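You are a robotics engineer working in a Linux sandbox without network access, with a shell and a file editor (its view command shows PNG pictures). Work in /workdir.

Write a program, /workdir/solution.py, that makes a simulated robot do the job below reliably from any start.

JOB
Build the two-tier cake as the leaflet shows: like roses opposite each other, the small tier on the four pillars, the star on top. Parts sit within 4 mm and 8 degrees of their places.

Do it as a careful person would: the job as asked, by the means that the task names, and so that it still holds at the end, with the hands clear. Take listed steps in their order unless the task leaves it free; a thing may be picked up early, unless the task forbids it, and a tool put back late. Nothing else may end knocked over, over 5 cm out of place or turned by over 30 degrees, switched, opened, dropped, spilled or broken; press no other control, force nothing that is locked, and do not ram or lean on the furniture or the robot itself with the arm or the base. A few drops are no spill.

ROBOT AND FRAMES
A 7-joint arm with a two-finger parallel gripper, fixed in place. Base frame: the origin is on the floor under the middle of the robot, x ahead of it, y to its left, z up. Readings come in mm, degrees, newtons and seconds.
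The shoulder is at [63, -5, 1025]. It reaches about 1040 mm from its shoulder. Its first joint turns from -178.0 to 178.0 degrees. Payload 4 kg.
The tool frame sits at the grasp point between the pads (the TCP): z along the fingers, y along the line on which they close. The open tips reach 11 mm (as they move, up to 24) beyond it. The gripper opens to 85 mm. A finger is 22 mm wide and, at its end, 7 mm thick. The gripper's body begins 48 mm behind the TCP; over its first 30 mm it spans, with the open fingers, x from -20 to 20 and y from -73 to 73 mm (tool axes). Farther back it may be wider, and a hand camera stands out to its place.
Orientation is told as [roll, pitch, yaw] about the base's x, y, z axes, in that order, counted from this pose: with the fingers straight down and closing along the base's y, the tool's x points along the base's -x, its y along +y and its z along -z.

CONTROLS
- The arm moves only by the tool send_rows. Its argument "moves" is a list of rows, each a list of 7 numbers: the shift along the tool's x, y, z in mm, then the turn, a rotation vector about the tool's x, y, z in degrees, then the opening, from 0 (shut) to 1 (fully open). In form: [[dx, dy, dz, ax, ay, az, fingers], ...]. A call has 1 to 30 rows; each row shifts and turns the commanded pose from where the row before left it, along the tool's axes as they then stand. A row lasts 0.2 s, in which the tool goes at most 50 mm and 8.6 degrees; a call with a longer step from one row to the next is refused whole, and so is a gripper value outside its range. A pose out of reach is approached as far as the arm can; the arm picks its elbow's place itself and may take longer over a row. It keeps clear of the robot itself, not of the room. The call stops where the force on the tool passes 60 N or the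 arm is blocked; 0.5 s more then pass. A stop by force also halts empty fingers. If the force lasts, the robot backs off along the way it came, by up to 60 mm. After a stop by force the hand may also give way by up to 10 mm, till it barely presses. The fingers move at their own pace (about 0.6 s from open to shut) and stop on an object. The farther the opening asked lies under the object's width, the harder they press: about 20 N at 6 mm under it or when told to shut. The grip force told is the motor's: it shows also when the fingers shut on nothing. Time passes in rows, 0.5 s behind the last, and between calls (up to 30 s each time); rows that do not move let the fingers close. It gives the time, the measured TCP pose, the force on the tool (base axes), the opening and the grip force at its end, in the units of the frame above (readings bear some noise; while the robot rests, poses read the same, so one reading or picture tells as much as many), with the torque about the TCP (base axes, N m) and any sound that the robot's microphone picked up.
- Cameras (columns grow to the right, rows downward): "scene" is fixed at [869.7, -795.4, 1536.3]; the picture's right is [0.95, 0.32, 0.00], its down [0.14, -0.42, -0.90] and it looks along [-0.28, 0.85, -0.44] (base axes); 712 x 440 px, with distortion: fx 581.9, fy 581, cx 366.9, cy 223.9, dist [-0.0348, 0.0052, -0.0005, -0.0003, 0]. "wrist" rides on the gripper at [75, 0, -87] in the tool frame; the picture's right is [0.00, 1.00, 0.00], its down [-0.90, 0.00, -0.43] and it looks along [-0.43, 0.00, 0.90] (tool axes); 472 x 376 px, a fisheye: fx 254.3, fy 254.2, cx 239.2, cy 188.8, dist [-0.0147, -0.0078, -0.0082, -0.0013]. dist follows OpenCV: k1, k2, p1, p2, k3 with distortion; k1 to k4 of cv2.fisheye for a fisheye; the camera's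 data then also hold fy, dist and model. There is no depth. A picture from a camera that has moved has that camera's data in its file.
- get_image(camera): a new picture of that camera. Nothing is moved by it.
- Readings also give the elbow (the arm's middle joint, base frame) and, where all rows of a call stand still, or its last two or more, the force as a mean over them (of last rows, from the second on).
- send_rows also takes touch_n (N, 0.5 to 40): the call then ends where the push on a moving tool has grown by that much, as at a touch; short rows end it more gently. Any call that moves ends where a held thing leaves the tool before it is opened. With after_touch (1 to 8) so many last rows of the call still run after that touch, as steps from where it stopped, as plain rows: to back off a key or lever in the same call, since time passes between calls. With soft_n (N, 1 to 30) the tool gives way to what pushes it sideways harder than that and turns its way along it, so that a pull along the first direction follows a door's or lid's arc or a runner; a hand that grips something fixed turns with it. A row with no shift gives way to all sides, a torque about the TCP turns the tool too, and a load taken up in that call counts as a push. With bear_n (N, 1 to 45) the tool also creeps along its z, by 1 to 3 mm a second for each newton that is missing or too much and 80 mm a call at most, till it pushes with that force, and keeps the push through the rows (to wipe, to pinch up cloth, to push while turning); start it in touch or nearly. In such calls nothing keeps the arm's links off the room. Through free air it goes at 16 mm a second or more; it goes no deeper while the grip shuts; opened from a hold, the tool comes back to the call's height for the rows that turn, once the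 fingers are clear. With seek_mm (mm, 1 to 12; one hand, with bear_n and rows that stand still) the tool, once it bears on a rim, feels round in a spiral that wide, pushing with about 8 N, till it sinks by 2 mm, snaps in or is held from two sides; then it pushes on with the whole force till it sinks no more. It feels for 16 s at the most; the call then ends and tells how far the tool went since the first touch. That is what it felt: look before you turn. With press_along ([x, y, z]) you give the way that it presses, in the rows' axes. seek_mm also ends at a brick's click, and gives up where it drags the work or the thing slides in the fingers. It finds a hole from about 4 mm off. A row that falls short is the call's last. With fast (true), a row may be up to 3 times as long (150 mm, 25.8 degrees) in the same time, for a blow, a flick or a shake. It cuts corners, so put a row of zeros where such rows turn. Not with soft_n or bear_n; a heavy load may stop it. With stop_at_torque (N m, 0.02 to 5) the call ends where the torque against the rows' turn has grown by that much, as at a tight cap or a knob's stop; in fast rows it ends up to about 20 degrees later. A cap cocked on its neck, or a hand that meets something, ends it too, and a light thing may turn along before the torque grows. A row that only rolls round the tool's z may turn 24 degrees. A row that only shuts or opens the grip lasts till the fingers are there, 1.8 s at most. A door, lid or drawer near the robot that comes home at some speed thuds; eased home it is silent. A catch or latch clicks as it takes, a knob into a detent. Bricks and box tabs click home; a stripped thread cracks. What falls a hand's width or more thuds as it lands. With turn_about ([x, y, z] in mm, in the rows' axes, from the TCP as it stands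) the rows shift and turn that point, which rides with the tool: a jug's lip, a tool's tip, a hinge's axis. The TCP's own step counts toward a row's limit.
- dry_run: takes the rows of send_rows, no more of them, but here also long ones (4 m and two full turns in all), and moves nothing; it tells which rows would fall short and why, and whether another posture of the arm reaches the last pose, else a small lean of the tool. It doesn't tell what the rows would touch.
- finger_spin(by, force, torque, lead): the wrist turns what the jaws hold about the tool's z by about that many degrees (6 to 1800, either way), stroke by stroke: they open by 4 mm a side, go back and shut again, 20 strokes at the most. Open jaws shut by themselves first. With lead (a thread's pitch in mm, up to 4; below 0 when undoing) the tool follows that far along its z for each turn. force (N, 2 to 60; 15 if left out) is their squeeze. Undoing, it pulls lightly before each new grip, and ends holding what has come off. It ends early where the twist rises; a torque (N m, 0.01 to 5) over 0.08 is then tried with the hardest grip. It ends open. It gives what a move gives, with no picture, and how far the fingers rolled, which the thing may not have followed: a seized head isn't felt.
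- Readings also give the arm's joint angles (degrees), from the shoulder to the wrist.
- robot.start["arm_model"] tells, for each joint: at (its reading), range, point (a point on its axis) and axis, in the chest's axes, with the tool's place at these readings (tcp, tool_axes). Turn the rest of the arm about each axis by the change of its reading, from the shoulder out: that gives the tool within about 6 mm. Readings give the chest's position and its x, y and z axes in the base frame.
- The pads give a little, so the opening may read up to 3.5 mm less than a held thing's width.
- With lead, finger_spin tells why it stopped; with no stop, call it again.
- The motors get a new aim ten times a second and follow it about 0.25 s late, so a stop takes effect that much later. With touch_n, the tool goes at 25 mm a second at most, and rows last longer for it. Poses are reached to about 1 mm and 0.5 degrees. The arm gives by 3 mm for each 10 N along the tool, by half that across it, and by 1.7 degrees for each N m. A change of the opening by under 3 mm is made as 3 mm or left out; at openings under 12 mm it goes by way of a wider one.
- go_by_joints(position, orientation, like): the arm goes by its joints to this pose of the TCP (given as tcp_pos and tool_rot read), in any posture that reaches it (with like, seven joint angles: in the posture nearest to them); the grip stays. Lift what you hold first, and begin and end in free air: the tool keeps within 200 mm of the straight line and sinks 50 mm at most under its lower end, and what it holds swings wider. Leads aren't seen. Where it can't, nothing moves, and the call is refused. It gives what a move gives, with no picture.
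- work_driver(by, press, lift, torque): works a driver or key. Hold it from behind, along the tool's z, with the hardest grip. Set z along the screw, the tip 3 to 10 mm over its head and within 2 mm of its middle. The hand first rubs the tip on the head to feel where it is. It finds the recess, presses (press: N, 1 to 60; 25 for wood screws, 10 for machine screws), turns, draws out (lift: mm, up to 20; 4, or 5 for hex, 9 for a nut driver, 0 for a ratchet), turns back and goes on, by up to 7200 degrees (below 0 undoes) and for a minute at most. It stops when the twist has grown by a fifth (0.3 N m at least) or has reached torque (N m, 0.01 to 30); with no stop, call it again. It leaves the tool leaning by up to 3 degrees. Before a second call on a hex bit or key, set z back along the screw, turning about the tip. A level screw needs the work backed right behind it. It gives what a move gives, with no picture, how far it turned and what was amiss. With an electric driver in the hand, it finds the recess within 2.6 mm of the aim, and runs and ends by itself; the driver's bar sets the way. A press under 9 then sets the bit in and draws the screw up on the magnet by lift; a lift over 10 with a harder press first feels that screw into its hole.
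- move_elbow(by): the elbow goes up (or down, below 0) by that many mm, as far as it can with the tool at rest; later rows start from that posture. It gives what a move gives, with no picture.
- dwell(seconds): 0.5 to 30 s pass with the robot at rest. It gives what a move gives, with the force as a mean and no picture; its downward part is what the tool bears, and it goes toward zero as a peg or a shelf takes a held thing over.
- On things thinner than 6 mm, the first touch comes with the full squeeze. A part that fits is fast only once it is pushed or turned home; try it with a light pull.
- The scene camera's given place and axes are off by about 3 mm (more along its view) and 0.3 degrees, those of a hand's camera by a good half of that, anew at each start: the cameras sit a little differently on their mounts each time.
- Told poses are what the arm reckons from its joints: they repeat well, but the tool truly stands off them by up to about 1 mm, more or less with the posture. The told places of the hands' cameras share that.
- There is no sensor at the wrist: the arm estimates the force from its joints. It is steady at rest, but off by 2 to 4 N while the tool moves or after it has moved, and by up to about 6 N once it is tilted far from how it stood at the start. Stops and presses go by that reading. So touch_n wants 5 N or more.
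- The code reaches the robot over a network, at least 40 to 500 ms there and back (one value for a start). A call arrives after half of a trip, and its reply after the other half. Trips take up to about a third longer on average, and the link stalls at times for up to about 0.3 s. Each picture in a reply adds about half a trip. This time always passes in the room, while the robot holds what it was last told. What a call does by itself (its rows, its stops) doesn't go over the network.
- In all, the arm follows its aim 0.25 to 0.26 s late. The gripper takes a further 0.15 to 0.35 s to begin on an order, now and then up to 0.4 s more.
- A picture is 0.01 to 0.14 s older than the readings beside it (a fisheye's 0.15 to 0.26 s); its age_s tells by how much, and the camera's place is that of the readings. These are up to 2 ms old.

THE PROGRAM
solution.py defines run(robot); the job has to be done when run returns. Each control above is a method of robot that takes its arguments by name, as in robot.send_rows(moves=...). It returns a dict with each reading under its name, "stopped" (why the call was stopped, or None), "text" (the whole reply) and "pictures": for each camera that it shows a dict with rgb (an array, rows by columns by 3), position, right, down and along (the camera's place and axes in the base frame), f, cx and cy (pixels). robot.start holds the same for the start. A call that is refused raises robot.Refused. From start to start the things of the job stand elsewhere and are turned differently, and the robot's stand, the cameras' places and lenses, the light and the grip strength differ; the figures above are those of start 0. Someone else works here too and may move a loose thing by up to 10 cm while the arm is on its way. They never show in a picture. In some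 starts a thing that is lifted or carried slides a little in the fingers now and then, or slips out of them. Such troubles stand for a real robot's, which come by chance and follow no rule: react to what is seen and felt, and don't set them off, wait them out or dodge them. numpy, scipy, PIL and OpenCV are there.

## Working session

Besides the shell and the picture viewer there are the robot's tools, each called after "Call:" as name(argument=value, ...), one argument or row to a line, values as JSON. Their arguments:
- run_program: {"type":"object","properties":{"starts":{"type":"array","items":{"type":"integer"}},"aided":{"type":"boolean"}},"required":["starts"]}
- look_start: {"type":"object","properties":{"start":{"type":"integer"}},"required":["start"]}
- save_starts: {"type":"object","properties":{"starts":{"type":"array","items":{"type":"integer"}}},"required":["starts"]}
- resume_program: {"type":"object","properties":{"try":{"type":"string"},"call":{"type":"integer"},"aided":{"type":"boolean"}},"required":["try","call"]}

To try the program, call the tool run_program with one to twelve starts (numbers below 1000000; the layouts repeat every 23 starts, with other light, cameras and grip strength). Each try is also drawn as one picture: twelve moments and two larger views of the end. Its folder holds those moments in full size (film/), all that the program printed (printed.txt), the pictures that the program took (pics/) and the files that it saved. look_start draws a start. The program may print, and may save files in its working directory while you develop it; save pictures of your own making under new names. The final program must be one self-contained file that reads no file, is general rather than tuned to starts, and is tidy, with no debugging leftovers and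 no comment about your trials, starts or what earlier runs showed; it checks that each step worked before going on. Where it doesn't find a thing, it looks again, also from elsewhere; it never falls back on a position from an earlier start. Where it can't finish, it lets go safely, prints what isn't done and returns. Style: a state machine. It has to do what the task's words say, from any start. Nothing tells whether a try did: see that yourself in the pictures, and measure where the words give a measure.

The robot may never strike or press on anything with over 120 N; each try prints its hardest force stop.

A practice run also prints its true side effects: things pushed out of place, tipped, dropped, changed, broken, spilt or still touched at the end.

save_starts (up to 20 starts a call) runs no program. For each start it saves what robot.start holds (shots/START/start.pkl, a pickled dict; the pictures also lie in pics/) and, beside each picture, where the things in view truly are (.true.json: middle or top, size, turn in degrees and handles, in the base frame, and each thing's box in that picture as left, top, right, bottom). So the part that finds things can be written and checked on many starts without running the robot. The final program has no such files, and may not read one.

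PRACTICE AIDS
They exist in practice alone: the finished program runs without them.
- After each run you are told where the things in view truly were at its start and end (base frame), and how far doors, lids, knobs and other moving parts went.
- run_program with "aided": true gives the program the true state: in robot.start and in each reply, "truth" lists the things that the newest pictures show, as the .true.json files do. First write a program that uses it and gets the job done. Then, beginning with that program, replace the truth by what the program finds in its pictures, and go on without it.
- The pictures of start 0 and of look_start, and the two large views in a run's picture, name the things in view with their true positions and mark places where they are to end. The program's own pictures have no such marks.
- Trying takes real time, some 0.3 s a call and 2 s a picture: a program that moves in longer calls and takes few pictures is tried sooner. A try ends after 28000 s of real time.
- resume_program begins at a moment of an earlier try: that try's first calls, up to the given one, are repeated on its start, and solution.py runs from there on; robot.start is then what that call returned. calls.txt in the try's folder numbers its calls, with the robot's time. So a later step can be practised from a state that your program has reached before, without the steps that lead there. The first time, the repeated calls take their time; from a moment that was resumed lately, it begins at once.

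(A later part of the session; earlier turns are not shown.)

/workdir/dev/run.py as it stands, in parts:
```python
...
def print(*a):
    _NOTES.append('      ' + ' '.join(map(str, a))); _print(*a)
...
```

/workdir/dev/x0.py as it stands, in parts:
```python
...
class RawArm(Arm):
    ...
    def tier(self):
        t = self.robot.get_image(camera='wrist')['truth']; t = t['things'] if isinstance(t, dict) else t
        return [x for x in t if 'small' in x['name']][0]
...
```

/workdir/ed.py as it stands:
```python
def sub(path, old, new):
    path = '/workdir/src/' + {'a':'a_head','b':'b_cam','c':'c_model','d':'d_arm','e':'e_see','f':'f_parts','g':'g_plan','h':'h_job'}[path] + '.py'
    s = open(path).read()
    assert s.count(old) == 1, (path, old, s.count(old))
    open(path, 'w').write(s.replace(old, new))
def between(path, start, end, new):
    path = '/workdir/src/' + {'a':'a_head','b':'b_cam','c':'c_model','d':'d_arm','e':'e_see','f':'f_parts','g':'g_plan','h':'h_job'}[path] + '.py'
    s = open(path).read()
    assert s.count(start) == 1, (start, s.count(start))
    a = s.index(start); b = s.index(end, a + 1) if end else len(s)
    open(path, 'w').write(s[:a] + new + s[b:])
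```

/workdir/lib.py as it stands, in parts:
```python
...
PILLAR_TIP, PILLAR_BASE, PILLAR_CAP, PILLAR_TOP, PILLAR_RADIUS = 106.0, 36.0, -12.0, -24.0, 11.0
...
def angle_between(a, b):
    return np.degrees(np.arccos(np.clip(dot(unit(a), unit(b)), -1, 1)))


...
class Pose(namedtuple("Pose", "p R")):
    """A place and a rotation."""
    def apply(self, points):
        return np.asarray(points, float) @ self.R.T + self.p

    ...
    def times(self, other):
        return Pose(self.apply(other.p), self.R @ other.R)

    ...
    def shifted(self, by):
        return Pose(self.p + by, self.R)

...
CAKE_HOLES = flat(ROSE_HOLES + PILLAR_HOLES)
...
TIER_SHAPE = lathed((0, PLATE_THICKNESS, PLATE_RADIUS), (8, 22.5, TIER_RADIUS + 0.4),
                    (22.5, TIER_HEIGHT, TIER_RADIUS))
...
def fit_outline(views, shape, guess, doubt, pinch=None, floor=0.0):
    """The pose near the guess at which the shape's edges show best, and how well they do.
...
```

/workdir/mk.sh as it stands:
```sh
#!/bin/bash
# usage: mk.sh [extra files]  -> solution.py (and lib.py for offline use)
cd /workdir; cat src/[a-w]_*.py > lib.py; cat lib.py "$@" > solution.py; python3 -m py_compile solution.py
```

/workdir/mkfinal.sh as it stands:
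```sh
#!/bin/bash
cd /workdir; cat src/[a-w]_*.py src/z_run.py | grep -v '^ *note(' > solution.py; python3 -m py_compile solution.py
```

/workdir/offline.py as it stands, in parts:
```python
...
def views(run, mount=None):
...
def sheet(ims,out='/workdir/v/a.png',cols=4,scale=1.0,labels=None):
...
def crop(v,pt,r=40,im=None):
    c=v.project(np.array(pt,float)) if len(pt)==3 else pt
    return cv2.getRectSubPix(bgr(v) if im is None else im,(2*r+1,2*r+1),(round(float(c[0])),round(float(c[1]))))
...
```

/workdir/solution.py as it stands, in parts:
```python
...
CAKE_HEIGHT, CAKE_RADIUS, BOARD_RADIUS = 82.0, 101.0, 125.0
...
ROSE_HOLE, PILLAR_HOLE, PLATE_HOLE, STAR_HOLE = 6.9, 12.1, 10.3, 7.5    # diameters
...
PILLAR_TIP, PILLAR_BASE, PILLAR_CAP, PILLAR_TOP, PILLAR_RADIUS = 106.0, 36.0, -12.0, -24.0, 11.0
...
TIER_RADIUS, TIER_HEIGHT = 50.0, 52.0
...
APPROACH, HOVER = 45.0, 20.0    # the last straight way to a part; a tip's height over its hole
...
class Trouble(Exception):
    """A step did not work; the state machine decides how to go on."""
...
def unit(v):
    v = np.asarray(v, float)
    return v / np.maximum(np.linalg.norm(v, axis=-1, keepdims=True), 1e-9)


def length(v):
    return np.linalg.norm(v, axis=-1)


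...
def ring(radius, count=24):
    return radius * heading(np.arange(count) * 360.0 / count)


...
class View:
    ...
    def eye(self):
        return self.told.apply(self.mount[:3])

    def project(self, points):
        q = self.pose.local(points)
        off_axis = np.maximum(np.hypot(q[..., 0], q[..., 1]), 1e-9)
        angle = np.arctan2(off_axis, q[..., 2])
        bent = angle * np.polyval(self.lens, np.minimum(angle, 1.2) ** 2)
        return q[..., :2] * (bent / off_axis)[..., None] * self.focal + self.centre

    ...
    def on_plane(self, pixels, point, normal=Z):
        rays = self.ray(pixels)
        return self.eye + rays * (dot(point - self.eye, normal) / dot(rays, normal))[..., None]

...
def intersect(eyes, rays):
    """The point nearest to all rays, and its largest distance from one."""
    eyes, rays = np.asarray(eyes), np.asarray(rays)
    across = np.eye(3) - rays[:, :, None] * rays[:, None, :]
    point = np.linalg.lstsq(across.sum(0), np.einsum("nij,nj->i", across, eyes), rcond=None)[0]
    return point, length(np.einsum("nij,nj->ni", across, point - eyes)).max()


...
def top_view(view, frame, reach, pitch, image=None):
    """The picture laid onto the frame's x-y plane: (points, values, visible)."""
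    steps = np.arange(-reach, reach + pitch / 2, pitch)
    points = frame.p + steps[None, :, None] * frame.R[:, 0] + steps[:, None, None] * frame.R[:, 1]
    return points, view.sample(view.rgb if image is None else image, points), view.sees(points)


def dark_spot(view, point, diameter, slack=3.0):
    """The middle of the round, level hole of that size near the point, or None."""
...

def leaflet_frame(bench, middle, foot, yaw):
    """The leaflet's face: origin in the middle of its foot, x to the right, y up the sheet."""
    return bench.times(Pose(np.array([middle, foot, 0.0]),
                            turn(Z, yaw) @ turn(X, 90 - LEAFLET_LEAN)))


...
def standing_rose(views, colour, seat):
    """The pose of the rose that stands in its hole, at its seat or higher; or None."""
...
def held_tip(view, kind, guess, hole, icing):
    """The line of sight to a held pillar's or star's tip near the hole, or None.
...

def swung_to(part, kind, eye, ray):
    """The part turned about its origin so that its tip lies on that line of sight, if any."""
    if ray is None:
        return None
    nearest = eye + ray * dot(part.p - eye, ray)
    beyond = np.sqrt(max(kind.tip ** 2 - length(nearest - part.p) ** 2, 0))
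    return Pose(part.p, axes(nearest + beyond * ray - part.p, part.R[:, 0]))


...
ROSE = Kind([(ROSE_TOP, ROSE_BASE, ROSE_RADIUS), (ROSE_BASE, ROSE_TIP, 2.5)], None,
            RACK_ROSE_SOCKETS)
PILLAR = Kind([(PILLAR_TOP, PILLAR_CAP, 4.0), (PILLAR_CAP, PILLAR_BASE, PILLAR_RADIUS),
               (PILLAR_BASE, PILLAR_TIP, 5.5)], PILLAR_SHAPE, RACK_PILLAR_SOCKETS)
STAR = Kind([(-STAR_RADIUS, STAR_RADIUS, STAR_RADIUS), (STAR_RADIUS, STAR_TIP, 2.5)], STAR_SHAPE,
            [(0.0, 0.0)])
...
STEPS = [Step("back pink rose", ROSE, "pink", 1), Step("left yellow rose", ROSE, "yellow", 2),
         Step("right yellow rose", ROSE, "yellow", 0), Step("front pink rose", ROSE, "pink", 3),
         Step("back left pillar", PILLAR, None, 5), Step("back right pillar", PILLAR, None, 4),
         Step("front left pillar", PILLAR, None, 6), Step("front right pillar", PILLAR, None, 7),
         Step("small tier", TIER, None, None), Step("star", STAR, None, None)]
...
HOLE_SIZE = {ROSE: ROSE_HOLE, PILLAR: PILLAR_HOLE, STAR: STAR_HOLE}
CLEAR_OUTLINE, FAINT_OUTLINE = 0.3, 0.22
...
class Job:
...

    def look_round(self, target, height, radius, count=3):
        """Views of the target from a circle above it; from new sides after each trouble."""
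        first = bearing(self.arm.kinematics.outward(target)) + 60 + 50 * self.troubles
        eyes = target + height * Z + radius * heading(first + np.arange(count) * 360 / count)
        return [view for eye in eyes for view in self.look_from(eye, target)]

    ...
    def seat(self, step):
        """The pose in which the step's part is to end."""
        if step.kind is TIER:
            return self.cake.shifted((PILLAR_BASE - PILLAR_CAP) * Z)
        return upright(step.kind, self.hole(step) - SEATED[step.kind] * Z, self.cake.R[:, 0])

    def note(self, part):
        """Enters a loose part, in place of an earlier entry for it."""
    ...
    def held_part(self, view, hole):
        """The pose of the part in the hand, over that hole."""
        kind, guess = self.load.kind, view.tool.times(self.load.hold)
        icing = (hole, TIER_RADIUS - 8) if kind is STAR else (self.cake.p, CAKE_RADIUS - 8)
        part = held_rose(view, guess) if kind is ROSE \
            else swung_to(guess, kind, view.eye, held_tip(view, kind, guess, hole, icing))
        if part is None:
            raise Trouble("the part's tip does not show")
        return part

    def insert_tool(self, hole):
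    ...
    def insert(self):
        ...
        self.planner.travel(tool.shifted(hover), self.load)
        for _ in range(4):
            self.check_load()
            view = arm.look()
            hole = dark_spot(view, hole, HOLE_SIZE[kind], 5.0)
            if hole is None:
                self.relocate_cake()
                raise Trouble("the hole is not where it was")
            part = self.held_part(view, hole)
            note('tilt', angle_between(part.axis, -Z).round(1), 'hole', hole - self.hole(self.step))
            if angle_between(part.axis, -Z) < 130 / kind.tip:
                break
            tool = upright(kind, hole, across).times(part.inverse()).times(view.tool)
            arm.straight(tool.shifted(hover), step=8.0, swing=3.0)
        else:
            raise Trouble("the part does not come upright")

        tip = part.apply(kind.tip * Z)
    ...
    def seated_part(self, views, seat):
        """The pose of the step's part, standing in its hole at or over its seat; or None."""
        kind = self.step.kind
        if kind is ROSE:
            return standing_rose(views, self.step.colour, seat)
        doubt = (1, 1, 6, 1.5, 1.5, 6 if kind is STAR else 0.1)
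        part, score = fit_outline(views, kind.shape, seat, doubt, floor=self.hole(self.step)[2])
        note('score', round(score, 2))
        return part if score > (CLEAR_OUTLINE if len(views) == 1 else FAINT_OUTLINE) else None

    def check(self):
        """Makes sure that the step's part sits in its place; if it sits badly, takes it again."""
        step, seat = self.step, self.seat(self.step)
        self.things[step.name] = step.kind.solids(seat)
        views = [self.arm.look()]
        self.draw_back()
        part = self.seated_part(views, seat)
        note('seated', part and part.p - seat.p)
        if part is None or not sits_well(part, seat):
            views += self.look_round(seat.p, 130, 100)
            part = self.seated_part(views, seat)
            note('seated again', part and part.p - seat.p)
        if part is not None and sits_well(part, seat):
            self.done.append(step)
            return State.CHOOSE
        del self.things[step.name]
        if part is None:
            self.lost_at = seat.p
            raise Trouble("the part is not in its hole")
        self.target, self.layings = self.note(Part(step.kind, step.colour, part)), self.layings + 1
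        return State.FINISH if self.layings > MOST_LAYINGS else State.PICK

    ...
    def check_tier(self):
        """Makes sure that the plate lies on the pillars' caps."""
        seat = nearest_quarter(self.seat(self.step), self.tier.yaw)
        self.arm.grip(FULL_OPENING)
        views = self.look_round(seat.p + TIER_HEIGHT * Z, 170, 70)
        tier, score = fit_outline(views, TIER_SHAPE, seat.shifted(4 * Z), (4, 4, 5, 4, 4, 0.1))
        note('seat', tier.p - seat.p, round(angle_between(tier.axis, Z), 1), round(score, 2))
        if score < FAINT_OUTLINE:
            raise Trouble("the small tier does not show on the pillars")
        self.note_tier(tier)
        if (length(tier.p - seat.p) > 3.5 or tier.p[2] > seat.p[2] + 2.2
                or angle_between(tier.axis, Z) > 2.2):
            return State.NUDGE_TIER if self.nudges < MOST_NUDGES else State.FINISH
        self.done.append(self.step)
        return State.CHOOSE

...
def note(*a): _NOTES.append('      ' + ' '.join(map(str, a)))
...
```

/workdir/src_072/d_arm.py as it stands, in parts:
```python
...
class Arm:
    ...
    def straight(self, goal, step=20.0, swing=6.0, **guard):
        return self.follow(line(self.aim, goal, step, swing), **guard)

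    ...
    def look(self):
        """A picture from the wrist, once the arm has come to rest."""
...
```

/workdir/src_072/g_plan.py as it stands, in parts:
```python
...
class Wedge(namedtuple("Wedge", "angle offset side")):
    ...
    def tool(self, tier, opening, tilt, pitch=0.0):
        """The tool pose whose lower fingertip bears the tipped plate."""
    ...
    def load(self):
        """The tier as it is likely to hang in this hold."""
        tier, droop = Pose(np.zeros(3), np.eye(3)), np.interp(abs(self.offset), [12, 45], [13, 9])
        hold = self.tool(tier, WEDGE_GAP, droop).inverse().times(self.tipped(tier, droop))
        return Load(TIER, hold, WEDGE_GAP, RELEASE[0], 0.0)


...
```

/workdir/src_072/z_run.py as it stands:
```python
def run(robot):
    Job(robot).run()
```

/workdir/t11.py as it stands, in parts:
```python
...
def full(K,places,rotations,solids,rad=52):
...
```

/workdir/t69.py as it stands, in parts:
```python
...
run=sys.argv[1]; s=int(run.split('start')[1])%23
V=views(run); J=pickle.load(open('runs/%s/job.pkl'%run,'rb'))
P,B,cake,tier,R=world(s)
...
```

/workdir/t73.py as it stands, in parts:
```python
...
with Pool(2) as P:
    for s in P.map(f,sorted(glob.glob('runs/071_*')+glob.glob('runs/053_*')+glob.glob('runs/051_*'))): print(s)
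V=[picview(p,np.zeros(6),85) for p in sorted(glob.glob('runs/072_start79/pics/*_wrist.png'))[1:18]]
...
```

```bash
cd /workdir; grep -n "pillar" -A6 runs/074_start79/notes.txt | sed -n 1,140p | cut -c1-170
```

```text
61:back left pillar/choose c328 v67-67 cpu0 t551.7 
62:back left pillar/find c328 v67-67 cpu0 t553.6 [-112.    0.  111.] tilt 0
63-      cost 0.3 22.0 33.0
64-      there 0.38 None
65:back left pillar/pick c329 v67-68 cpu1 t571.0 hold [0. 0. 0.] ax [0.0, 0.0, 1.0] w 22.0
66-      tilt 0.5 hole [ 0.  -0.2 -0. ]
67-      depth 46.8
68:back left pillar/insert c338 v68-69 cpu1 t584.2 
69-      score 0.37
70-      seated [-1.3 -0.8 -2. ]
71:back left pillar/check c344 v69-70 cpu0 t588.1 
72:back right pillar/choose c347 v70-70 cpu0 t588.1 
73:back right pillar/find c347 v70-70 cpu0 t589.9 [-60.  -0. 111.] tilt 0
74-      cost 0.2 22.0 33.0
75-      there 0.36 None
76:back right pillar/pick c348 v70-71 cpu1 t607.5 hold [0. 0. 0.] ax [0.0, 0.0, 1.0] w 21.7
77-      tilt 0.5 hole [ 0.4 -0.1 -0. ]
78-      depth 47.0
79:back right pillar/insert c357 v71-72 cpu1 t620.5 
80-      score 0.41
81-      seated [-1.4 -1.5 -1.9]
82:back right pillar/check c363 v72-73 cpu0 t624.5 
83:front left pillar/choose c366 v73-73 cpu0 t624.5 
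84:front left pillar/find c366 v73-73 cpu0 t626.5 [ 60.   0. 111.] tilt 0
85-      cost 0.1 22.0 33.0
86-      there 0.39 None
87:front left pillar/pick c367 v73-74 cpu1 t644.3 hold [0. 0. 0.] ax [0.0, 0.0, 1.0] w 21.3
88:front left pillar/insert c376 v74-75 cpu1 t651.2 hold [0. 0. 0.] ax [0.0, 0.0, 1.0] w 21.3
89:      front left pillar: the part's tip does not show
90:front left pillar/recover c380 v75-75 cpu0 t654.4 hold [0. 0. 0.] ax [0.0, 0.0, 1.0] w 21.3
91-      tilt 5.8 hole [ 0.2  0.1 -0. ]
92:front left pillar/insert c382 v75-77 cpu0 t662.8 hold [0. 0. 0.] ax [0.0, 0.0, 1.0] w 21.3
93:      front left pillar: the part's tip does not show
94:front left pillar/recover c389 v77-77 cpu0 t664.7 hold [0. 0. 0.] ax [0.0, 0.0, 1.0] w 21.3
95:front left pillar/insert c390 v77-78 cpu0 t669.6 hold [0. 0. 0.] ax [0.0, 0.0, 1.0] w 21.3
96:      front left pillar: the part's tip does not show
97:front left pillar/recover c394 v78-78 cpu0 t671.4 hold [0. 0. 0.] ax [0.0, 0.0, 1.0] w 21.3
98:front left pillar/insert c395 v78-79 cpu0 t675.1 hold [0. 0. 0.] ax [0.0, 0.0, 1.0] w 21.3
99:      front left pillar: the part's tip does not show
100:front left pillar/recover c399 v79-79 cpu0 t678.4 hold [0. 0. 0.] ax [0.0, 0.0, 1.0] w 21.3
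101:front left pillar/insert c401 v79-80 cpu0 t683.5 hold [0. 0. 0.] ax [0.0, 0.0, 1.0] w 21.3
102:      front left pillar: the part's tip does not show
103:front left pillar/recover c405 v80-80 cpu0 t686.8 hold [0. 0. 0.] ax [0.0, 0.0, 1.0] w 21.3
104:front left pillar/insert c407 v80-81 cpu0 t691.7 hold [0. 0. 0.] ax [0.0, 0.0, 1.0] w 21.3
105:      front left pillar: the part's tip does not show
106:front left pillar/recover c411 v81-81 cpu0 t695.0 hold [0. 0. 0.] ax [0.0, 0.0, 1.0] w 21.3
107-      tilt 0.5 hole [ 0.3 -0.  -0. ]
108-      depth 47.1
109:front left pillar/insert c413 v81-82 cpu0 t706.6 
110-      score 0.23
111-      seated None
112-      score 0.14
113-      seated again None
114:front left pillar/check c419 v82-86 cpu2 t728.9 
115:      front left pillar: the part is not in its hole
116:front left pillar/recover c434 v86-86 cpu0 t731.9 
117:front left pillar/choose c435 v86-86 cpu0 t731.9 
118:front left pillar/find c435 v86-90 cpu1 t753.8 [112.  -0. 111.] tilt 0
119-      cost 0.1 22.0 33.0
120-      there 0.43 None
121:front left pillar/pick c452 v90-91 cpu1 t773.2 hold [0. 0. 0.] ax [0.0, 0.0, 1.0] w 22.0
122:front left pillar/insert c461 v91-94 cpu2 t788.7 hold [0. 0. 0.] ax [0.0, 0.0, 1.0] w 21.3
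123:      front left pillar: the hole is not where it was
124:front left pillar/recover c473 v94-94 cpu0 t791.2 hold [0. 0. 0.] ax [0.0, 0.0, 1.0] w 21.3
125:front left pillar/insert c474 v94-97 cpu1 t806.6 hold [0. 0. 0.] ax [0.0, 0.0, 1.0] w 21.3
126:      front left pillar: the hole is not where it was
127:front left pillar/recover c486 v97-97 cpu0 t809.0 hold [0. 0. 0.] ax [0.0, 0.0, 1.0] w 21.3
128-      elbow 42
129:front left pillar/insert c487 v97-100 cpu1 t829.4 hold [0. 0. 0.] ax [0.0, 0.0, 1.0] w 21.3
130:      front left pillar: the hole is not where it was
131:front left pillar/recover c500 v100-100 cpu0 t831.8 hold [0. 0. 0.] ax [0.0, 0.0, 1.0] w 21.3
132:front left pillar/insert c501 v100-103 cpu1 t845.7 hold [0. 0. 0.] ax [0.0, 0.0, 1.0] w 21.3
133:      front left pillar: the hole is not where it was
134:front left pillar/recover c513 v103-103 cpu0 t848.0 hold [0. 0. 0.] ax [0.0, 0.0, 1.0] w 21.3
135-         call 515 stopped in row 9: the force on the tool changed by as much as was aske [] [0.3, -1.0, 4.6]
136:      Not done: front left pillar, front right pillar, small tier, star
137:front left pillar/finish c514 v103-103 cpu0 t862.3 
```

```bash
cd /workdir; cat > t77.py <<'EOF'
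from offline import *
V=views('074_start79'); J=pickle.load(open('runs/074_start79/job.pkl','rb')); cake=Pose(*J['cake']); h=cake.apply(CAKE_HOLES[6])
ims=[crop(V[n],h+(10 if n<82 else 25)*Z,60) for n in [68,71]+list(range(74,86))+[91,94]]
ims[0]=crop(V[68],cake.apply(CAKE_HOLES[5])+10*Z,60); ims[1]=crop(V[71],cake.apply(CAKE_HOLES[4])+10*Z,60)
sheet(ims,cols=4,scale=3,labels=[68,71]+list(range(74,86))+[91,94])
EOF
python3 t77.py; sed -n 1,200p src/g_plan.py | grep -n "def \|^[A-Z_]* *=" 
```

```text
7:    def __init__(self, pieces, shape=None, sockets=()):
14:    def solids(self, pose):
22:ROSE = Kind([(ROSE_TOP, ROSE_BASE, ROSE_RADIUS), (ROSE_BASE, ROSE_TIP, 2.5)], None,
24:PILLAR = Kind([(PILLAR_TOP, PILLAR_CAP, 4.0), (PILLAR_CAP, PILLAR_BASE, PILLAR_RADIUS),
26:STAR = Kind([(-STAR_RADIUS, STAR_RADIUS, STAR_RADIUS), (STAR_RADIUS, STAR_TIP, 2.5)], STAR_SHAPE,
28:TIER = Kind([(0.0, PLATE_THICKNESS, PLATE_RADIUS), (PLATE_THICKNESS, TIER_HEIGHT, TIER_RADIUS + 3)])
29:SEATED = {ROSE: ROSE_TIP - ROSE_BASE, PILLAR: PILLAR_TIP - PILLAR_BASE, STAR: 47.0}   # tips' depths
36:    def squared(self):
43:def loads(kind, width, slants, depths, offsets=(0,), along=0.0, skew=0.0, spare=SPARE_OPENING):
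55:ANY_SLANT = {side * slant: abs(slant - 90) / 60 for side in (-1, 1) for slant in range(30, 166, 15)}
56:STEEP_SLANT = {side * slant: abs(slant - 90) / 30 for side in (-1, 1) for slant in (72, 90, 108)}
57:TO_INSERT = {
63:TO_LAY = {
78:WEDGE_STAGES = [(66.0, -2.0, 0.0), (50.0, 3.0, 0.0), (36.0, 4.0, 2.0), (24.0, 5.5, 4.0),
82:TIER_SLIP = 4.5                     # how far the plate slides from the hand while it is tipped
88:ROUND_THE_MAST = [[60, -20, 0, 95, 0, 100, 90], [60, -50, 0, 95, 0, 110, 90],
97:    def overhang(self):
101:    def way(self, tier):
105:    def tipped(self, tier, tilt):
110:    def tool(self, tier, opening, tilt, pitch=0.0):
119:    def load(self):
131:def perched(seat, axis):
138:def perching_tool(seat, hold, tool):
149:def lift(grasp, load):
157:def around(part, hold, rolls):
162:def upright(kind, tip, across=X):
167:def in_sockets(kind, bench):
173:def sits_well(part, seat):
178:def fixtures(bench):
196:def cake_solids(cake):
```

View /workdir/v/a.png

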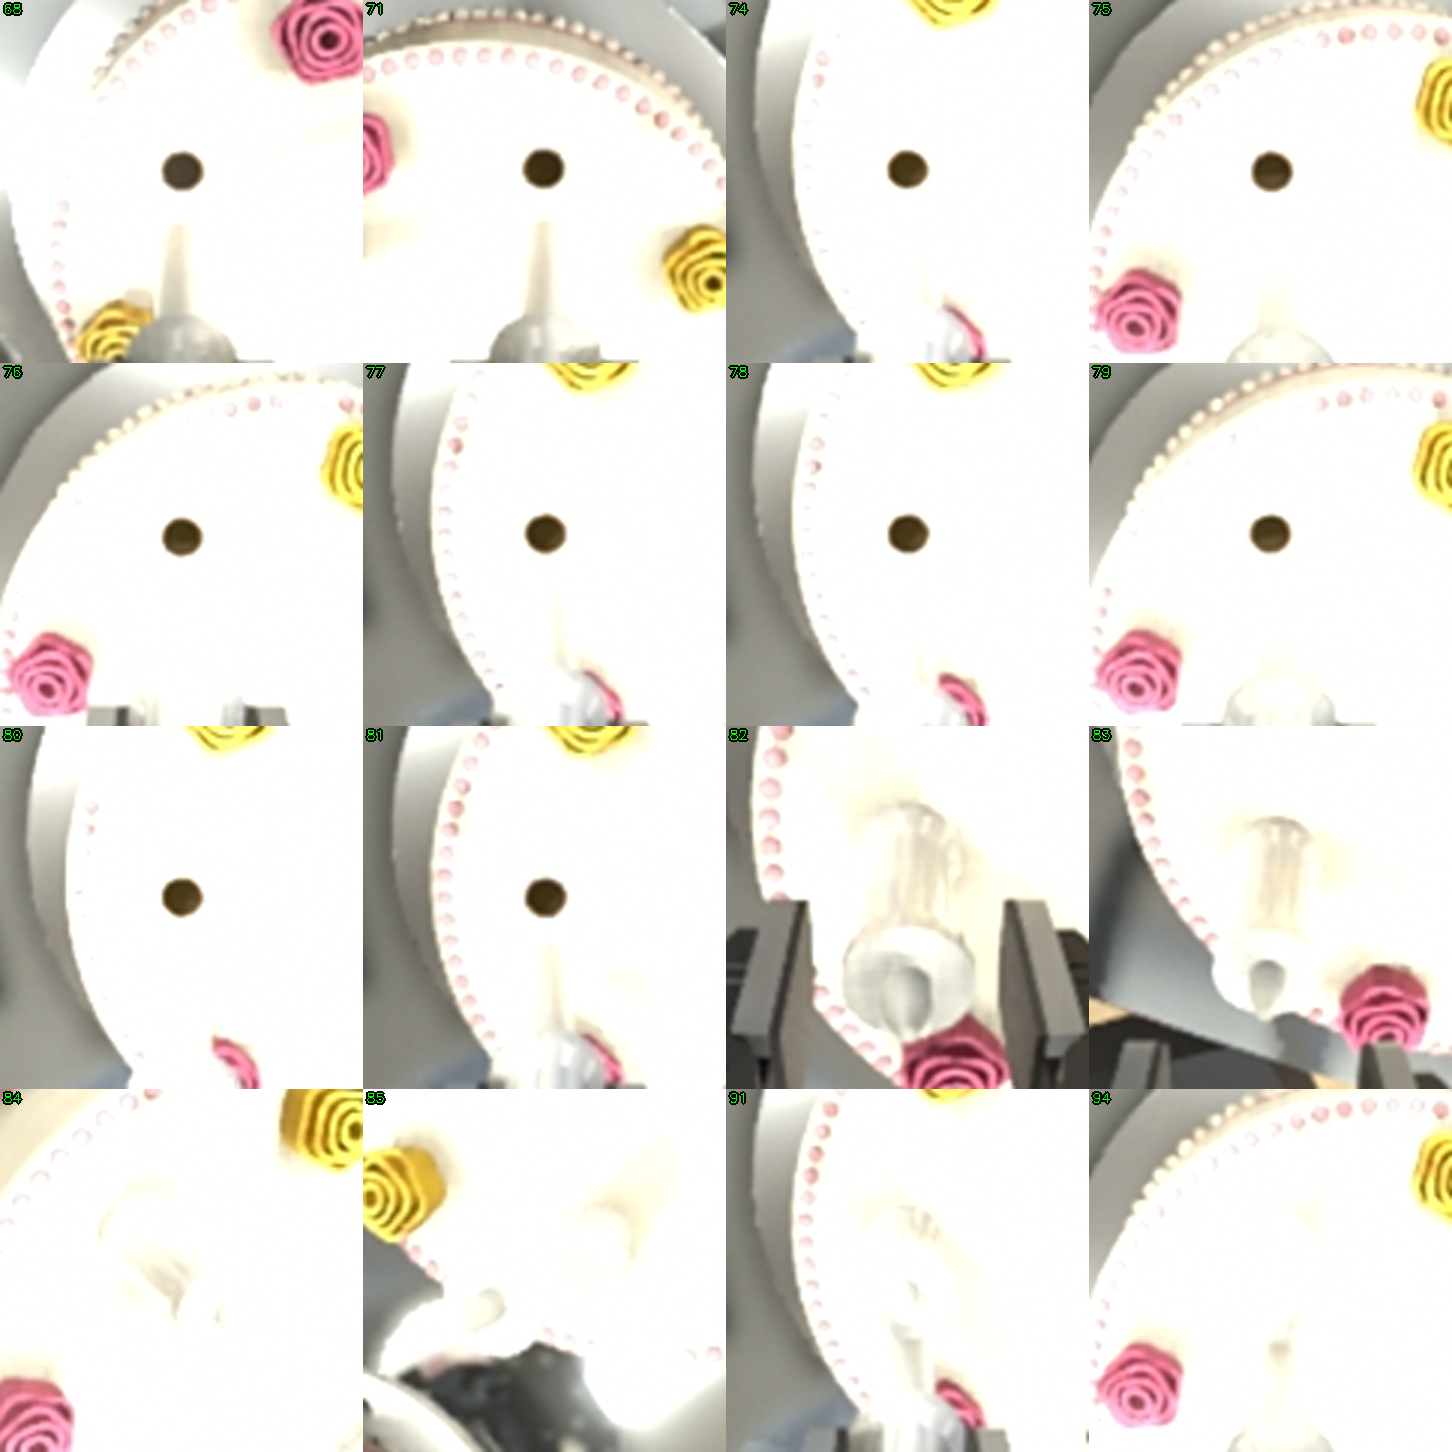

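```bash
cd /workdir; for s in 307 317 303 309; do echo $s $(grep -E "^ +(seat |pillars |side |hold |score)" runs/074_start$s/notes.txt | sed 's/\[[^]]*\]//; s/  */ /g' | tr '\n' ';'); done; sed -n 20,30p src/g_plan.py; cat > t78.py <<'EOF'
from offline import *
ims=[];lab=[]
for r in ('074_start309','074_start317'):
    V=views(r)
    for v in [v for v in V if v.step and 'pillar' in v.step and 'insert' in v.tag][:4]:
        tip=v.tool.times(v.hold).apply(PILLAR_TIP*Z); ims.append(crop(v,tip,30)); lab.append(v.n)
V=views('074_start317'); J=pickle.load(open('runs/074_start317/job.pkl','rb')); tier=Pose(*J['tier'])
C=[v for v in V if v.step=='small tier'][-3:]
ims=[cv2.resize(i,None,fx=5,fy=5,interpolation=cv2.INTER_CUBIC) for i in ims]+[crop(v,tier.p+52*Z,150) for v in C]; lab+=[v.n for v in C]
for g in (1,1.15,1.3,1.5):
    import copy
    W=[copy.copy(v) for v in C]
    for w in W: w.rgb=np.minimum(w.rgb*g,255)
    t,s=fit_outline(W,TIER_SHAPE,tier.shifted(4*Z),(4,4,5,4,4,0.1)); print(g,t.p-tier.p,angle_between(t.axis,Z).round(1),round(s,2))
sheet(ims,cols=4,labels=lab)
EOF
python3 t78.py
```

```text
307 score 0.4; score 0.42; score 0.34; score 0.29; score 0.27; side 0.56; side 0.57; hold 12.7 0.61 10.7 8.4; hold 12.9 0.62 10.4 8.4; pillars 0.47; hold 12.9 0.61 10.6 8.4; pillars 0.46; seat 5.4 0.47; seat 0.5 0.51; score 0.68;
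317 score 0.36; score 0.35; score 0.35; score 0.37; side 0.58; side 0.57; hold 13.3 0.58 11.4 8.4; hold 17.7 0.48 12.6 8.7; pillars 0.41; hold 18.3 0.5 12.3 8.7; pillars 0.45; seat 0.1 0.46; score 0.69;
303 score 0.41; score 0.4; score 0.33; score 0.39; side 0.56; side 0.57; side 0.58; hold 9.4 0.55 9.3 7.0; hold 10.0 0.53 9.6 7.0; pillars 0.39; hold 10.1 0.54 10.6 7.0; pillars 0.37; seat 0.1 0.48; score 0.69;
309 score 0.49; score 0.44; score 0.29; score 0.38; score 0.38; side 0.53; side 0.53; hold 12.6 0.57 10.9 8.0; hold 12.7 0.55 11.2 8.0; pillars 0.42; hold 12.7 0.55 11.0 8.0; pillars 0.39; seat 0.2 0.53; score 0.7;


ROSE = Kind([(ROSE_TOP, ROSE_BASE, ROSE_RADIUS), (ROSE_BASE, ROSE_TIP, 2.5)], None,
            RACK_ROSE_SOCKETS)
PILLAR = Kind([(PILLAR_TOP, PILLAR_CAP, 4.0), (PILLAR_CAP, PILLAR_BASE, PILLAR_RADIUS),
               (PILLAR_BASE, PILLAR_TIP, 5.5)], PILLAR_SHAPE, RACK_PILLAR_SOCKETS)
STAR = Kind([(-STAR_RADIUS, STAR_RADIUS, STAR_RADIUS), (STAR_RADIUS, STAR_TIP, 2.5)], STAR_SHAPE,
            [(0.0, 0.0)])
TIER = Kind([(0.0, PLATE_THICKNESS, PLATE_RADIUS), (PLATE_THICKNESS, TIER_HEIGHT, TIER_RADIUS + 3)])
SEATED = {ROSE: ROSE_TIP - ROSE_BASE, PILLAR: PILLAR_TIP - PILLAR_BASE, STAR: 47.0}   # tips' depths

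1 [-0.   0.2  0.2] 0.1 0.46
1.15 [-0.2  0.1  0.8] 0.0 0.38
1.3 [-0.2  0.1  0.7] 0.2 0.28
1.5 [-0.3 -0.   1.2] 0.0 0.2
```

View /workdir/v/a.png

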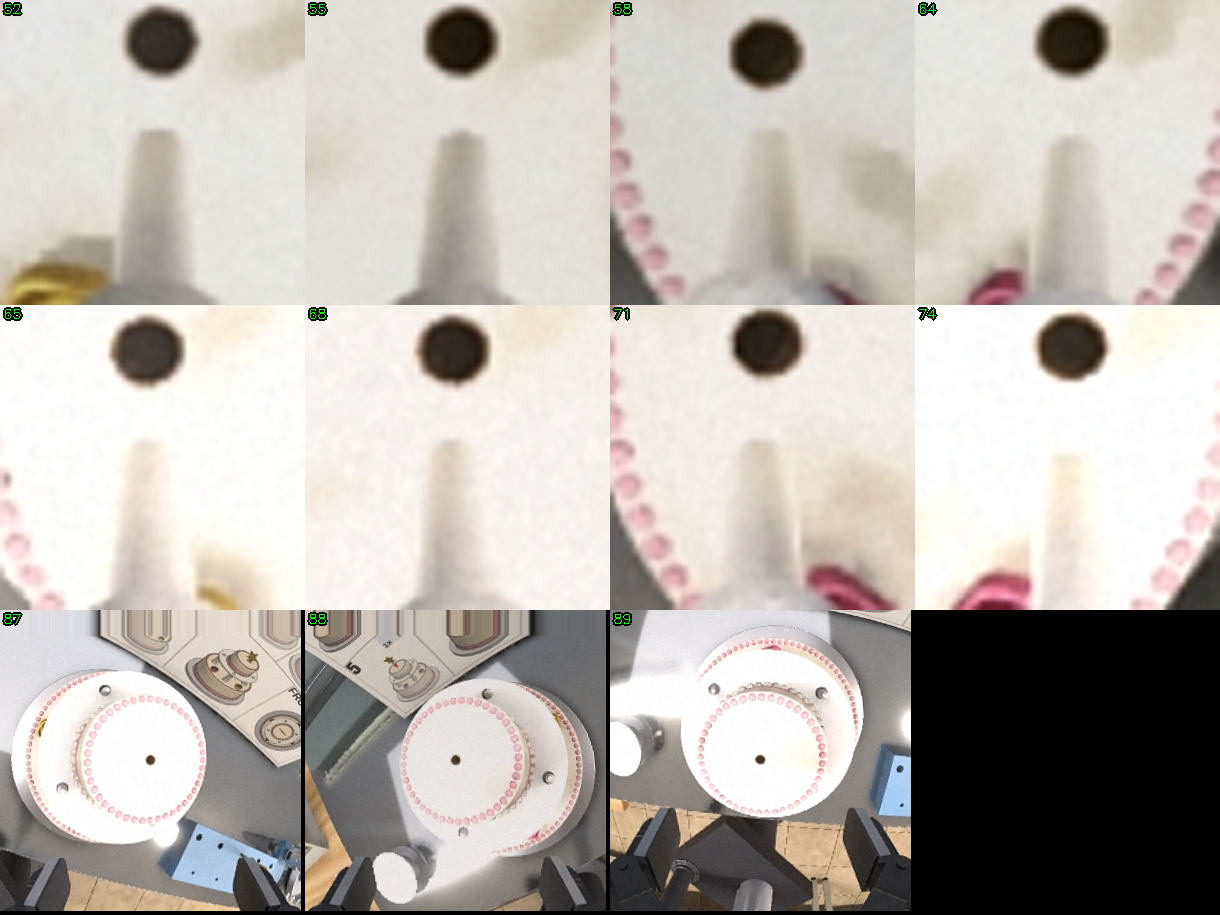

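```bash
cd /workdir; python3 - <<'EOF'
from ed import *
sub('f','''def swung_to(part, kind, eye, ray):''','''def tip_on_hole(view, guess, hole):
    """The line of sight to a held pillar's tip that shows before its dark hole, or None."""
    points, rgb, _ = top_view(view, Pose(hole, np.eye(3)), PILLAR_HOLE, 0.25)
    grey, inner = rgb.mean(-1), PILLAR_HOLE / 2 - 1.0
    pale = points[(length(points - hole) < inner) & (grey > 0.6 * np.median(grey))]
    onward = unit(hole - view.on_plane(view.project(guess.apply(PILLAR_BASE * Z)), hole))
    reach = (pale - hole) @ onward
    if len(pale) < 150 or reach.min() > 0.5 - inner or reach.max() > inner - 0.7:
        return None
    return unit(pale[reach > reach.max() - 4].mean(0) - view.eye)


def swung_to(part, kind, eye, ray):''')
sub('e','''def leaflet_frame(''','''def tier_by_hole(views, guess):
    """The small tier's pose near the guess, from the star's hole alone; or None."""
    top = guess.p + TIER_HEIGHT * Z
    spots = [(view.eye, dark_spot(view, top, STAR_HOLE, 10.0)) for view in views]
    sights = [(eye, unit(spot - eye)) for eye, spot in spots if spot is not None]
    return guess.shifted(intersect(*zip(*sights))[0] - top) if len(sights) > 1 else None


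def leaflet_frame(''')
sub('h','''        """The pose of the part in the hand, over that hole."""''','''        """The pose of the part in the hand, over that hole, and the view that shows it."""''')
sub('h','''        if part is None:
            raise Trouble("the part's tip does not show")
        return part
''','''        if part is None and kind is PILLAR:
            # Glare can hide the white tip on the icing, but not before the dark hole.
            tip = guess.apply(kind.tip * Z)
            sight = unit(tip - view.eye)
            goal = hole + 2 * unit(sight * [1, 1, 0]) - 1.2 * HOVER * sight
            self.arm.straight(self.arm.aim.shifted(goal - tip))
            view = self.arm.look()
            guess = view.tool.times(self.load.hold)
            part = swung_to(guess, kind, view.eye, tip_on_hole(view, guess, hole))
        if part is None:
            raise Trouble("the part's tip does not show")
        return part, view
''')
sub('h','''            part = self.held_part(view, hole)
''','''            part, view = self.held_part(view, hole)
''')
between('h','''        kind = self.step.kind
        if kind is ROSE:
            return standing_rose''','''    def check(self):''','''        kind, hole = self.step.kind, self.hole(self.step)
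        if kind is ROSE:
            return standing_rose(views, self.step.colour, seat)
        doubt = (1, 1, 6, 1.5, 1.5, 6 if kind is STAR else 0.1)
        part, score = fit_outline(views, kind.shape, seat, doubt, floor=hole[2])
        note('score', round(score, 2))
        if score > (CLEAR_OUTLINE if len(views) == 1 else FAINT_OUTLINE):
            return part
        # In glare a pillar has hardly any outline; it is in if its hole is shut from all sides.
        shut = all(dark_spot(view, hole, HOLE_SIZE[kind], 5.0) is None for view in views)
        return seat if kind is PILLAR and len(views) > 2 and shut else None

''')
sub('h','''        if score < FAINT_OUTLINE:
            raise Trouble("the small tier does not show on the pillars")
''','''        if score < FAINT_OUTLINE:
            tier = tier_by_hole(views, seat)
        if tier is None:
            raise Trouble("the small tier does not show on the pillars")
''')
EOF
./mk.sh; ./mkfinal.sh; awk 'length>100' solution.py; grep -n "def straight" -A8 src/d_arm.py; cat > t79.py <<'EOF'
from offline import *
import copy
# 1: real pictures of the tip, with the hole painted behind it
for r in ('074_start309','074_start317'):
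    V=views(r); J=pickle.load(open('runs/%s/job.pkl'%r,'rb')); cake=Pose(*J['cake'])
    for v in [v for v in V if v.step and 'pillar' in v.step and 'insert' in v.tag][:3]:
        g=v.tool.times(v.hold); hole0=cake.apply(CAKE_HOLES[[s.hole for s in STEPS if s.name==v.step][0]])
        ray=held_tip(v,PILLAR,g,hole0,(cake.p,CAKE_RADIUS-8)); part=swung_to(g,PILLAR,v.eye,ray); tip=part.apply(PILLAR_TIP*Z)
        h=unit(ray*[1,1,0]); a=np.cross(Z,h); out=[]
        for dx,dy in ((0,0),(2,0),(-2,0),(0,2),(0,-2),(0,6),(9,0),(-9,0)):
            hole=v.eye+ray*(cake.p[2]-v.eye[2])/ray[2]-2*h+dx*h+dy*a
            S=4; im=np.full((376*S,472*S),255,np.uint8); px=lambda p:((v.project(p)+.5)*S-.5).round().astype(np.int32)
            cv2.fillConvexPoly(im,px(hole+ring(PILLAR_HOLE/2,40)),30)
            cv2.fillConvexPoly(im,cv2.convexHull(px(part.apply(np.vstack([ring(3.3)+PILLAR_TIP*Z,ring(5.5)+(PILLAR_TIP-12)*Z,ring(5.5)+PILLAR_BASE*Z])))),255)
            w=copy.copy(v); w.rgb=np.repeat(cv2.GaussianBlur(cv2.resize(im,(472,376),interpolation=cv2.INTER_AREA),(0,0),0.8)[...,None],3,-1).astype(np.float32)
            q=swung_to(g,PILLAR,v.eye,tip_on_hole(w,g,hole)); out.append(None if q is None else [round(float((q.apply(PILLAR_TIP*Z)-tip)@k),1) for k in (h,a)])
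        print(r,v.n,out, 'open hole:',tip_on_hole(v,g,dark_spot(v,hole0,PILLAR_HOLE,5)))
# 2: the shut hole
V=views('074_start79'); J=pickle.load(open('runs/074_start79/job.pkl','rb')); cake=Pose(*J['cake'])
for k in (6,7): print('hole',k,[dark_spot(v,cake.apply(CAKE_HOLES[k]),PILLAR_HOLE,5.0) is None for v in V[82:86]])
# 3: the tier by its hole against its outline
for r in sorted(glob.glob('runs/074_start3*')+glob.glob('runs/071_*')):
    V=views(r); J=pickle.load(open(r+'/job.pkl','rb')); cake=Pose(*J['cake']); seat=cake.shifted(48*Z)
    C=[v for v in V if v.step=='small tier' and 'look_round' in v.tag and length((v.eye-seat.p)[:2])<130]
    for i in range(0,len(C),3):
        t=tier_by_hole(C[i:i+3],seat); print(r[5:], None if t is None else t.p-seat.p, end=' | ')
    print([l.strip() for l in open(r+'/notes.txt') if l.strip().startswith('seat [')])
EOF
python3 t79.py
```

```text
46:    def straight(self, goal, step=20.0, swing=6.0, **guard):
47-        return self.follow(line(self.aim, goal, step, swing), **guard)
48-
49-    def feel(self, path, force):
50-        """Follows the path slowly. False if the tool bears on something before it is through."""
51-        unloaded = self.force
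52-        for _ in range(6):
53-            if self.follow(path, touch_n=force):
54-                return True
074_start309 52 [[-1.0, 0.0], [-1.0, 0.0], [-1.1, 0.0], [-1.1, 0.4], [-1.1, -0.3], [-0.8, 2.2], None, None] open hole: None
074_start309 55 [[-1.0, 0.1], [-1.1, 0.0], [-1.2, 0.0], [-1.1, 0.3], [-1.1, -0.3], [-0.6, 2.3], None, None] open hole: None
074_start309 58 [[-1.0, 0.0], [-1.0, 0.0], [-1.2, 0.0], [-1.1, 0.4], [-1.1, -0.4], [-0.8, 2.2], None, None] open hole: None
074_start317 65 [[-1.0, -0.1], [-1.0, -0.1], [-1.2, -0.0], [-1.1, 0.4], [-1.1, -0.4], [-0.9, 2.2], None, None] open hole: None
074_start317 68 [[-1.0, -0.1], [-1.0, -0.1], [-1.2, -0.0], [-1.1, 0.3], [-1.1, -0.4], [-0.9, 2.2], None, None] open hole: None
074_start317 71 [[-1.0, -0.0], [-1.0, -0.0], [-1.2, -0.0], [-1.1, 0.4], [-1.2, -0.3], [-0.9, 2.2], None, None] open hole: None
hole 6 [True, True, True, True]
hole 7 [True, False, True, False]
071_start100 [ 0.7 -0.2  0.2] | ['seat [ 0.6 -0.4 -0.2] 0.1 0.54']
071_start111 [ 1.3 -0.1 -0.7] | ['seat [ 1.2 -0.4  0.1] 0.1 0.5']
071_start69 [ 0.5 -1.2 -0.3] | ['seat [ 0.1 -1.4 -0. ] 0.4 0.49']
071_start70 [ 0.3  0.4 -0.3] | ['seat [-0.  -0.   0.6] 0.1 0.5']
071_start72 [ 1.1 -0.1  0.5] | ['seat [1.5 0.2 0.5] 1.3 0.52']
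071_start73 [-0.2 -0.6  0.3] | ['seat [-0.1 -0.5  0.6] 0.3 0.47']
071_start75 [-0.1 -0.4 -0.1] | ['seat [-0.  -0.4 -0.5] 0.1 0.55']
071_start76 [-0.   1.2  0.1] | ['seat [0.2 1.  0.1] 0.1 0.51']
[]
071_start89 [ 1.5  1.1 -0.6] | ['seat [1.4 1.  0.3] 0.2 0.51']
071_start94 [0.5 0.3 0. ] | ['seat [0.1 0.3 0.5] 0.3 0.46']
071_start97 [-1.7  0.3 -0.2] | ['seat [-1.3  0.3 -0.4] 0.0 0.5']
074_start303 [-0.9 -0.5  0.1] | ['seat [-0.9 -0.4  0.1] 0.1 0.48']
074_start307 [4.6 7.  5.3] | 074_start307 [-1.1 -1.  -0.2] | ['seat [1.2 2.7 6.2] 5.4 0.47', 'seat [-1.2 -1.1  0. ] 0.5 0.51']
074_start309 [-0.5 -0.8 -0.2] | ['seat [-0.7 -0.8  0.1] 0.2 0.53']
074_start317 [-0.   0.8 -0.3] | ['seat [-0.1  0.5  0.2] 0.1 0.46']
```

```bash
cd /workdir; python3 - <<'EOF'
from ed import *
sub('f','reach > reach.max() - 4]','reach > reach.max() - 5]')
EOF
./mk.sh; ./mkfinal.sh; awk 'length>100' solution.py; cp solution.py final_075.py; rm -rf src_075; cp -r src src_075; diff final_072.py solution.py; grep -nE "note\(|open\(|pickle|import " solution.py | grep -v "self.note\|def note"
```

```text
784a785,807
> def plate_holes(view, top):
>     """The bearings of the plate's holes that show, were the small tier's top there."""
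>     centre, bearings = top - (TIER_HEIGHT - PLATE_THICKNESS) * Z, []
>     points = centre + ring(length(PILLAR_HOLES[0]), 90)
>     over = view.on_plane(view.project(points), top)
>     unhidden = to_segment(top[:2], points[:, :2], over[:, :2]) > TIER_RADIUS + 3
>     for point in points[unhidden]:
>         spot = dark_spot(view, point, PLATE_HOLE, 4.0)
>         if spot is not None and all(abs(wrap(bearing(spot - centre) - b)) > 10 for b in bearings):
>             bearings.append(bearing(spot - centre))
>     return bearings
> 
> 
> def common_bearing(bearings):
>     """The bearing on which at least two agree, up to quarter turns; or None."""
>     gaps = wrap(np.subtract.outer(bearings, bearings), 90.0)
>     agreed = np.abs(gaps) < 4
>     if len(bearings) < 2 or agreed.sum(1).max() < 2:
>         return None
>     best = agreed.sum(1).argmax()
>     return bearings[best] - gaps[best, agreed[best]].mean()
> 
> 
786,790c809,816
<     """The star's hole in the small tier's top, at that height and an allowed place, or None."""
<     dots = [point for point in dark_dots(view, height) if allowed(point)
<             and is_icing(view, point + ring(25.0)) and beads(view, point, TIER_RADIUS - 4) > 0.012]
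<     spots = [dark_spot(view, point, STAR_HOLE) for point in dots]
<     spots = [spot for spot in spots if spot is not None]
---
>     """The star's hole in the small tier's top, at that height and an allowed place, or None.
> 
>     It is known by the beads around it or, where glare hides them, by the plate's holes."""
>     spots = [dark_spot(view, point, STAR_HOLE) for point in dark_dots(view, height)
>              if allowed(point) and is_icing(view, point + ring(25.0))]
>     spots = [spot for spot in spots if spot is not None and (
>         beads(view, spot, TIER_RADIUS - 4) > 0.012
>         or common_bearing(plate_holes(view, spot)) is not None)]
798c824,825
<     if not tops:
---
>     hole = common_bearing([hole for view, top in tops for hole in plate_holes(view, top)])
>     if hole is None:
801,813c828,836
<     plate, radius, turns = middle + PLATE_THICKNESS * Z, length(PILLAR_HOLES[0]), []
<     for view, top in tops:
<         centre = np.r_[top[:2], plate[2]]
<         for point in dark_dots(view, plate[2]):
<             spot = dark_spot(view, point, PLATE_HOLE) if abs(length(point - centre) - radius) < 4 \
<                 else None
<             if spot is not None:
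<                 turns.append(wrap(bearing(spot - centre) - 45 - yaw, 90.0))
<     if len(turns) < 2:
<         return None
<     turns = turns[0] + wrap(np.array(turns) - turns[0], 90.0)
<     agreed = turns[np.abs(turns - np.median(turns)) < 3]
<     return level_pose(*middle, yaw + agreed.mean()) if len(agreed) > 1 else None
---
>     return nearest_quarter(level_pose(*middle, hole - 45), yaw)
> 
> 
> def tier_by_hole(views, guess):
>     """The small tier's pose near the guess, from the star's hole alone; or None."""
>     top = guess.p + TIER_HEIGHT * Z
>     spots = [(view.eye, dark_spot(view, top, STAR_HOLE, 10.0)) for view in views]
>     sights = [(eye, unit(spot - eye)) for eye, spot in spots if spot is not None]
>     return guess.shifted(intersect(*zip(*sights))[0] - top) if len(sights) > 1 else None
1137a1161,1172
> def tip_on_hole(view, guess, hole):
>     """The line of sight to a held pillar's tip that shows before its dark hole, or None."""
>     points, rgb, _ = top_view(view, Pose(hole, np.eye(3)), PILLAR_HOLE, 0.25)
>     grey, inner = rgb.mean(-1), PILLAR_HOLE / 2 - 1.0
>     pale = points[(length(points - hole) < inner) & (grey > 0.6 * np.median(grey))]
>     onward = unit(hole - view.on_plane(view.project(guess.apply(PILLAR_BASE * Z)), hole))
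>     reach = (pale - hole) @ onward
>     if len(pale) < 150 or reach.min() > 0.5 - inner or reach.max() > inner - 0.7:
>         return None
>     return unit(pale[reach > reach.max() - 5].mean(0) - view.eye)
> 
> 
2239c2274
<         """The pose of the part in the hand, over that hole."""
---
>         """The pose of the part in the hand, over that hole, and the view that shows it."""
2243a2279,2287
>         if part is None and kind is PILLAR:
>             # Glare can hide the white tip on the icing, but not before the dark hole.
>             tip = guess.apply(kind.tip * Z)
>             sight = unit(tip - view.eye)
>             goal = hole + 2 * unit(sight * [1, 1, 0]) - 1.2 * HOVER * sight
>             self.arm.straight(self.arm.aim.shifted(goal - tip))
>             view = self.arm.look()
>             guess = view.tool.times(self.load.hold)
>             part = swung_to(guess, kind, view.eye, tip_on_hole(view, guess, hole))
2246c2290
<         return part
---
>         return part, view
2276c2320
<             part = self.held_part(view, hole)
---
>             part, view = self.held_part(view, hole)
2311c2355
<         kind = self.step.kind
---
>         kind, hole = self.step.kind, self.hole(self.step)
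2315,2316c2359,2364
<         part, score = fit_outline(views, kind.shape, seat, doubt, floor=self.hole(self.step)[2])
<         return part if score > (CLEAR_OUTLINE if len(views) == 1 else FAINT_OUTLINE) else None
---
>         part, score = fit_outline(views, kind.shape, seat, doubt, floor=hole[2])
>         if score > (CLEAR_OUTLINE if len(views) == 1 else FAINT_OUTLINE):
>             return part
>         # In glare a pillar has hardly any outline; it is in if its hole is shut from all sides.
>         shut = all(dark_spot(view, hole, HOLE_SIZE[kind], 5.0) is None for view in views)
>         return seat if kind is PILLAR and len(views) > 2 and shut else None
2497a2546,2547
>             tier = tier_by_hole(views, seat)
>         if tier is None:
5:import enum
6:import functools
7:import itertools
8:from collections import namedtuple
10:import cv2
11:import numpy as np
12:from scipy import ndimage
13:from scipy.optimize import least_squares
14:from scipy.spatial.transform import Rotation
```

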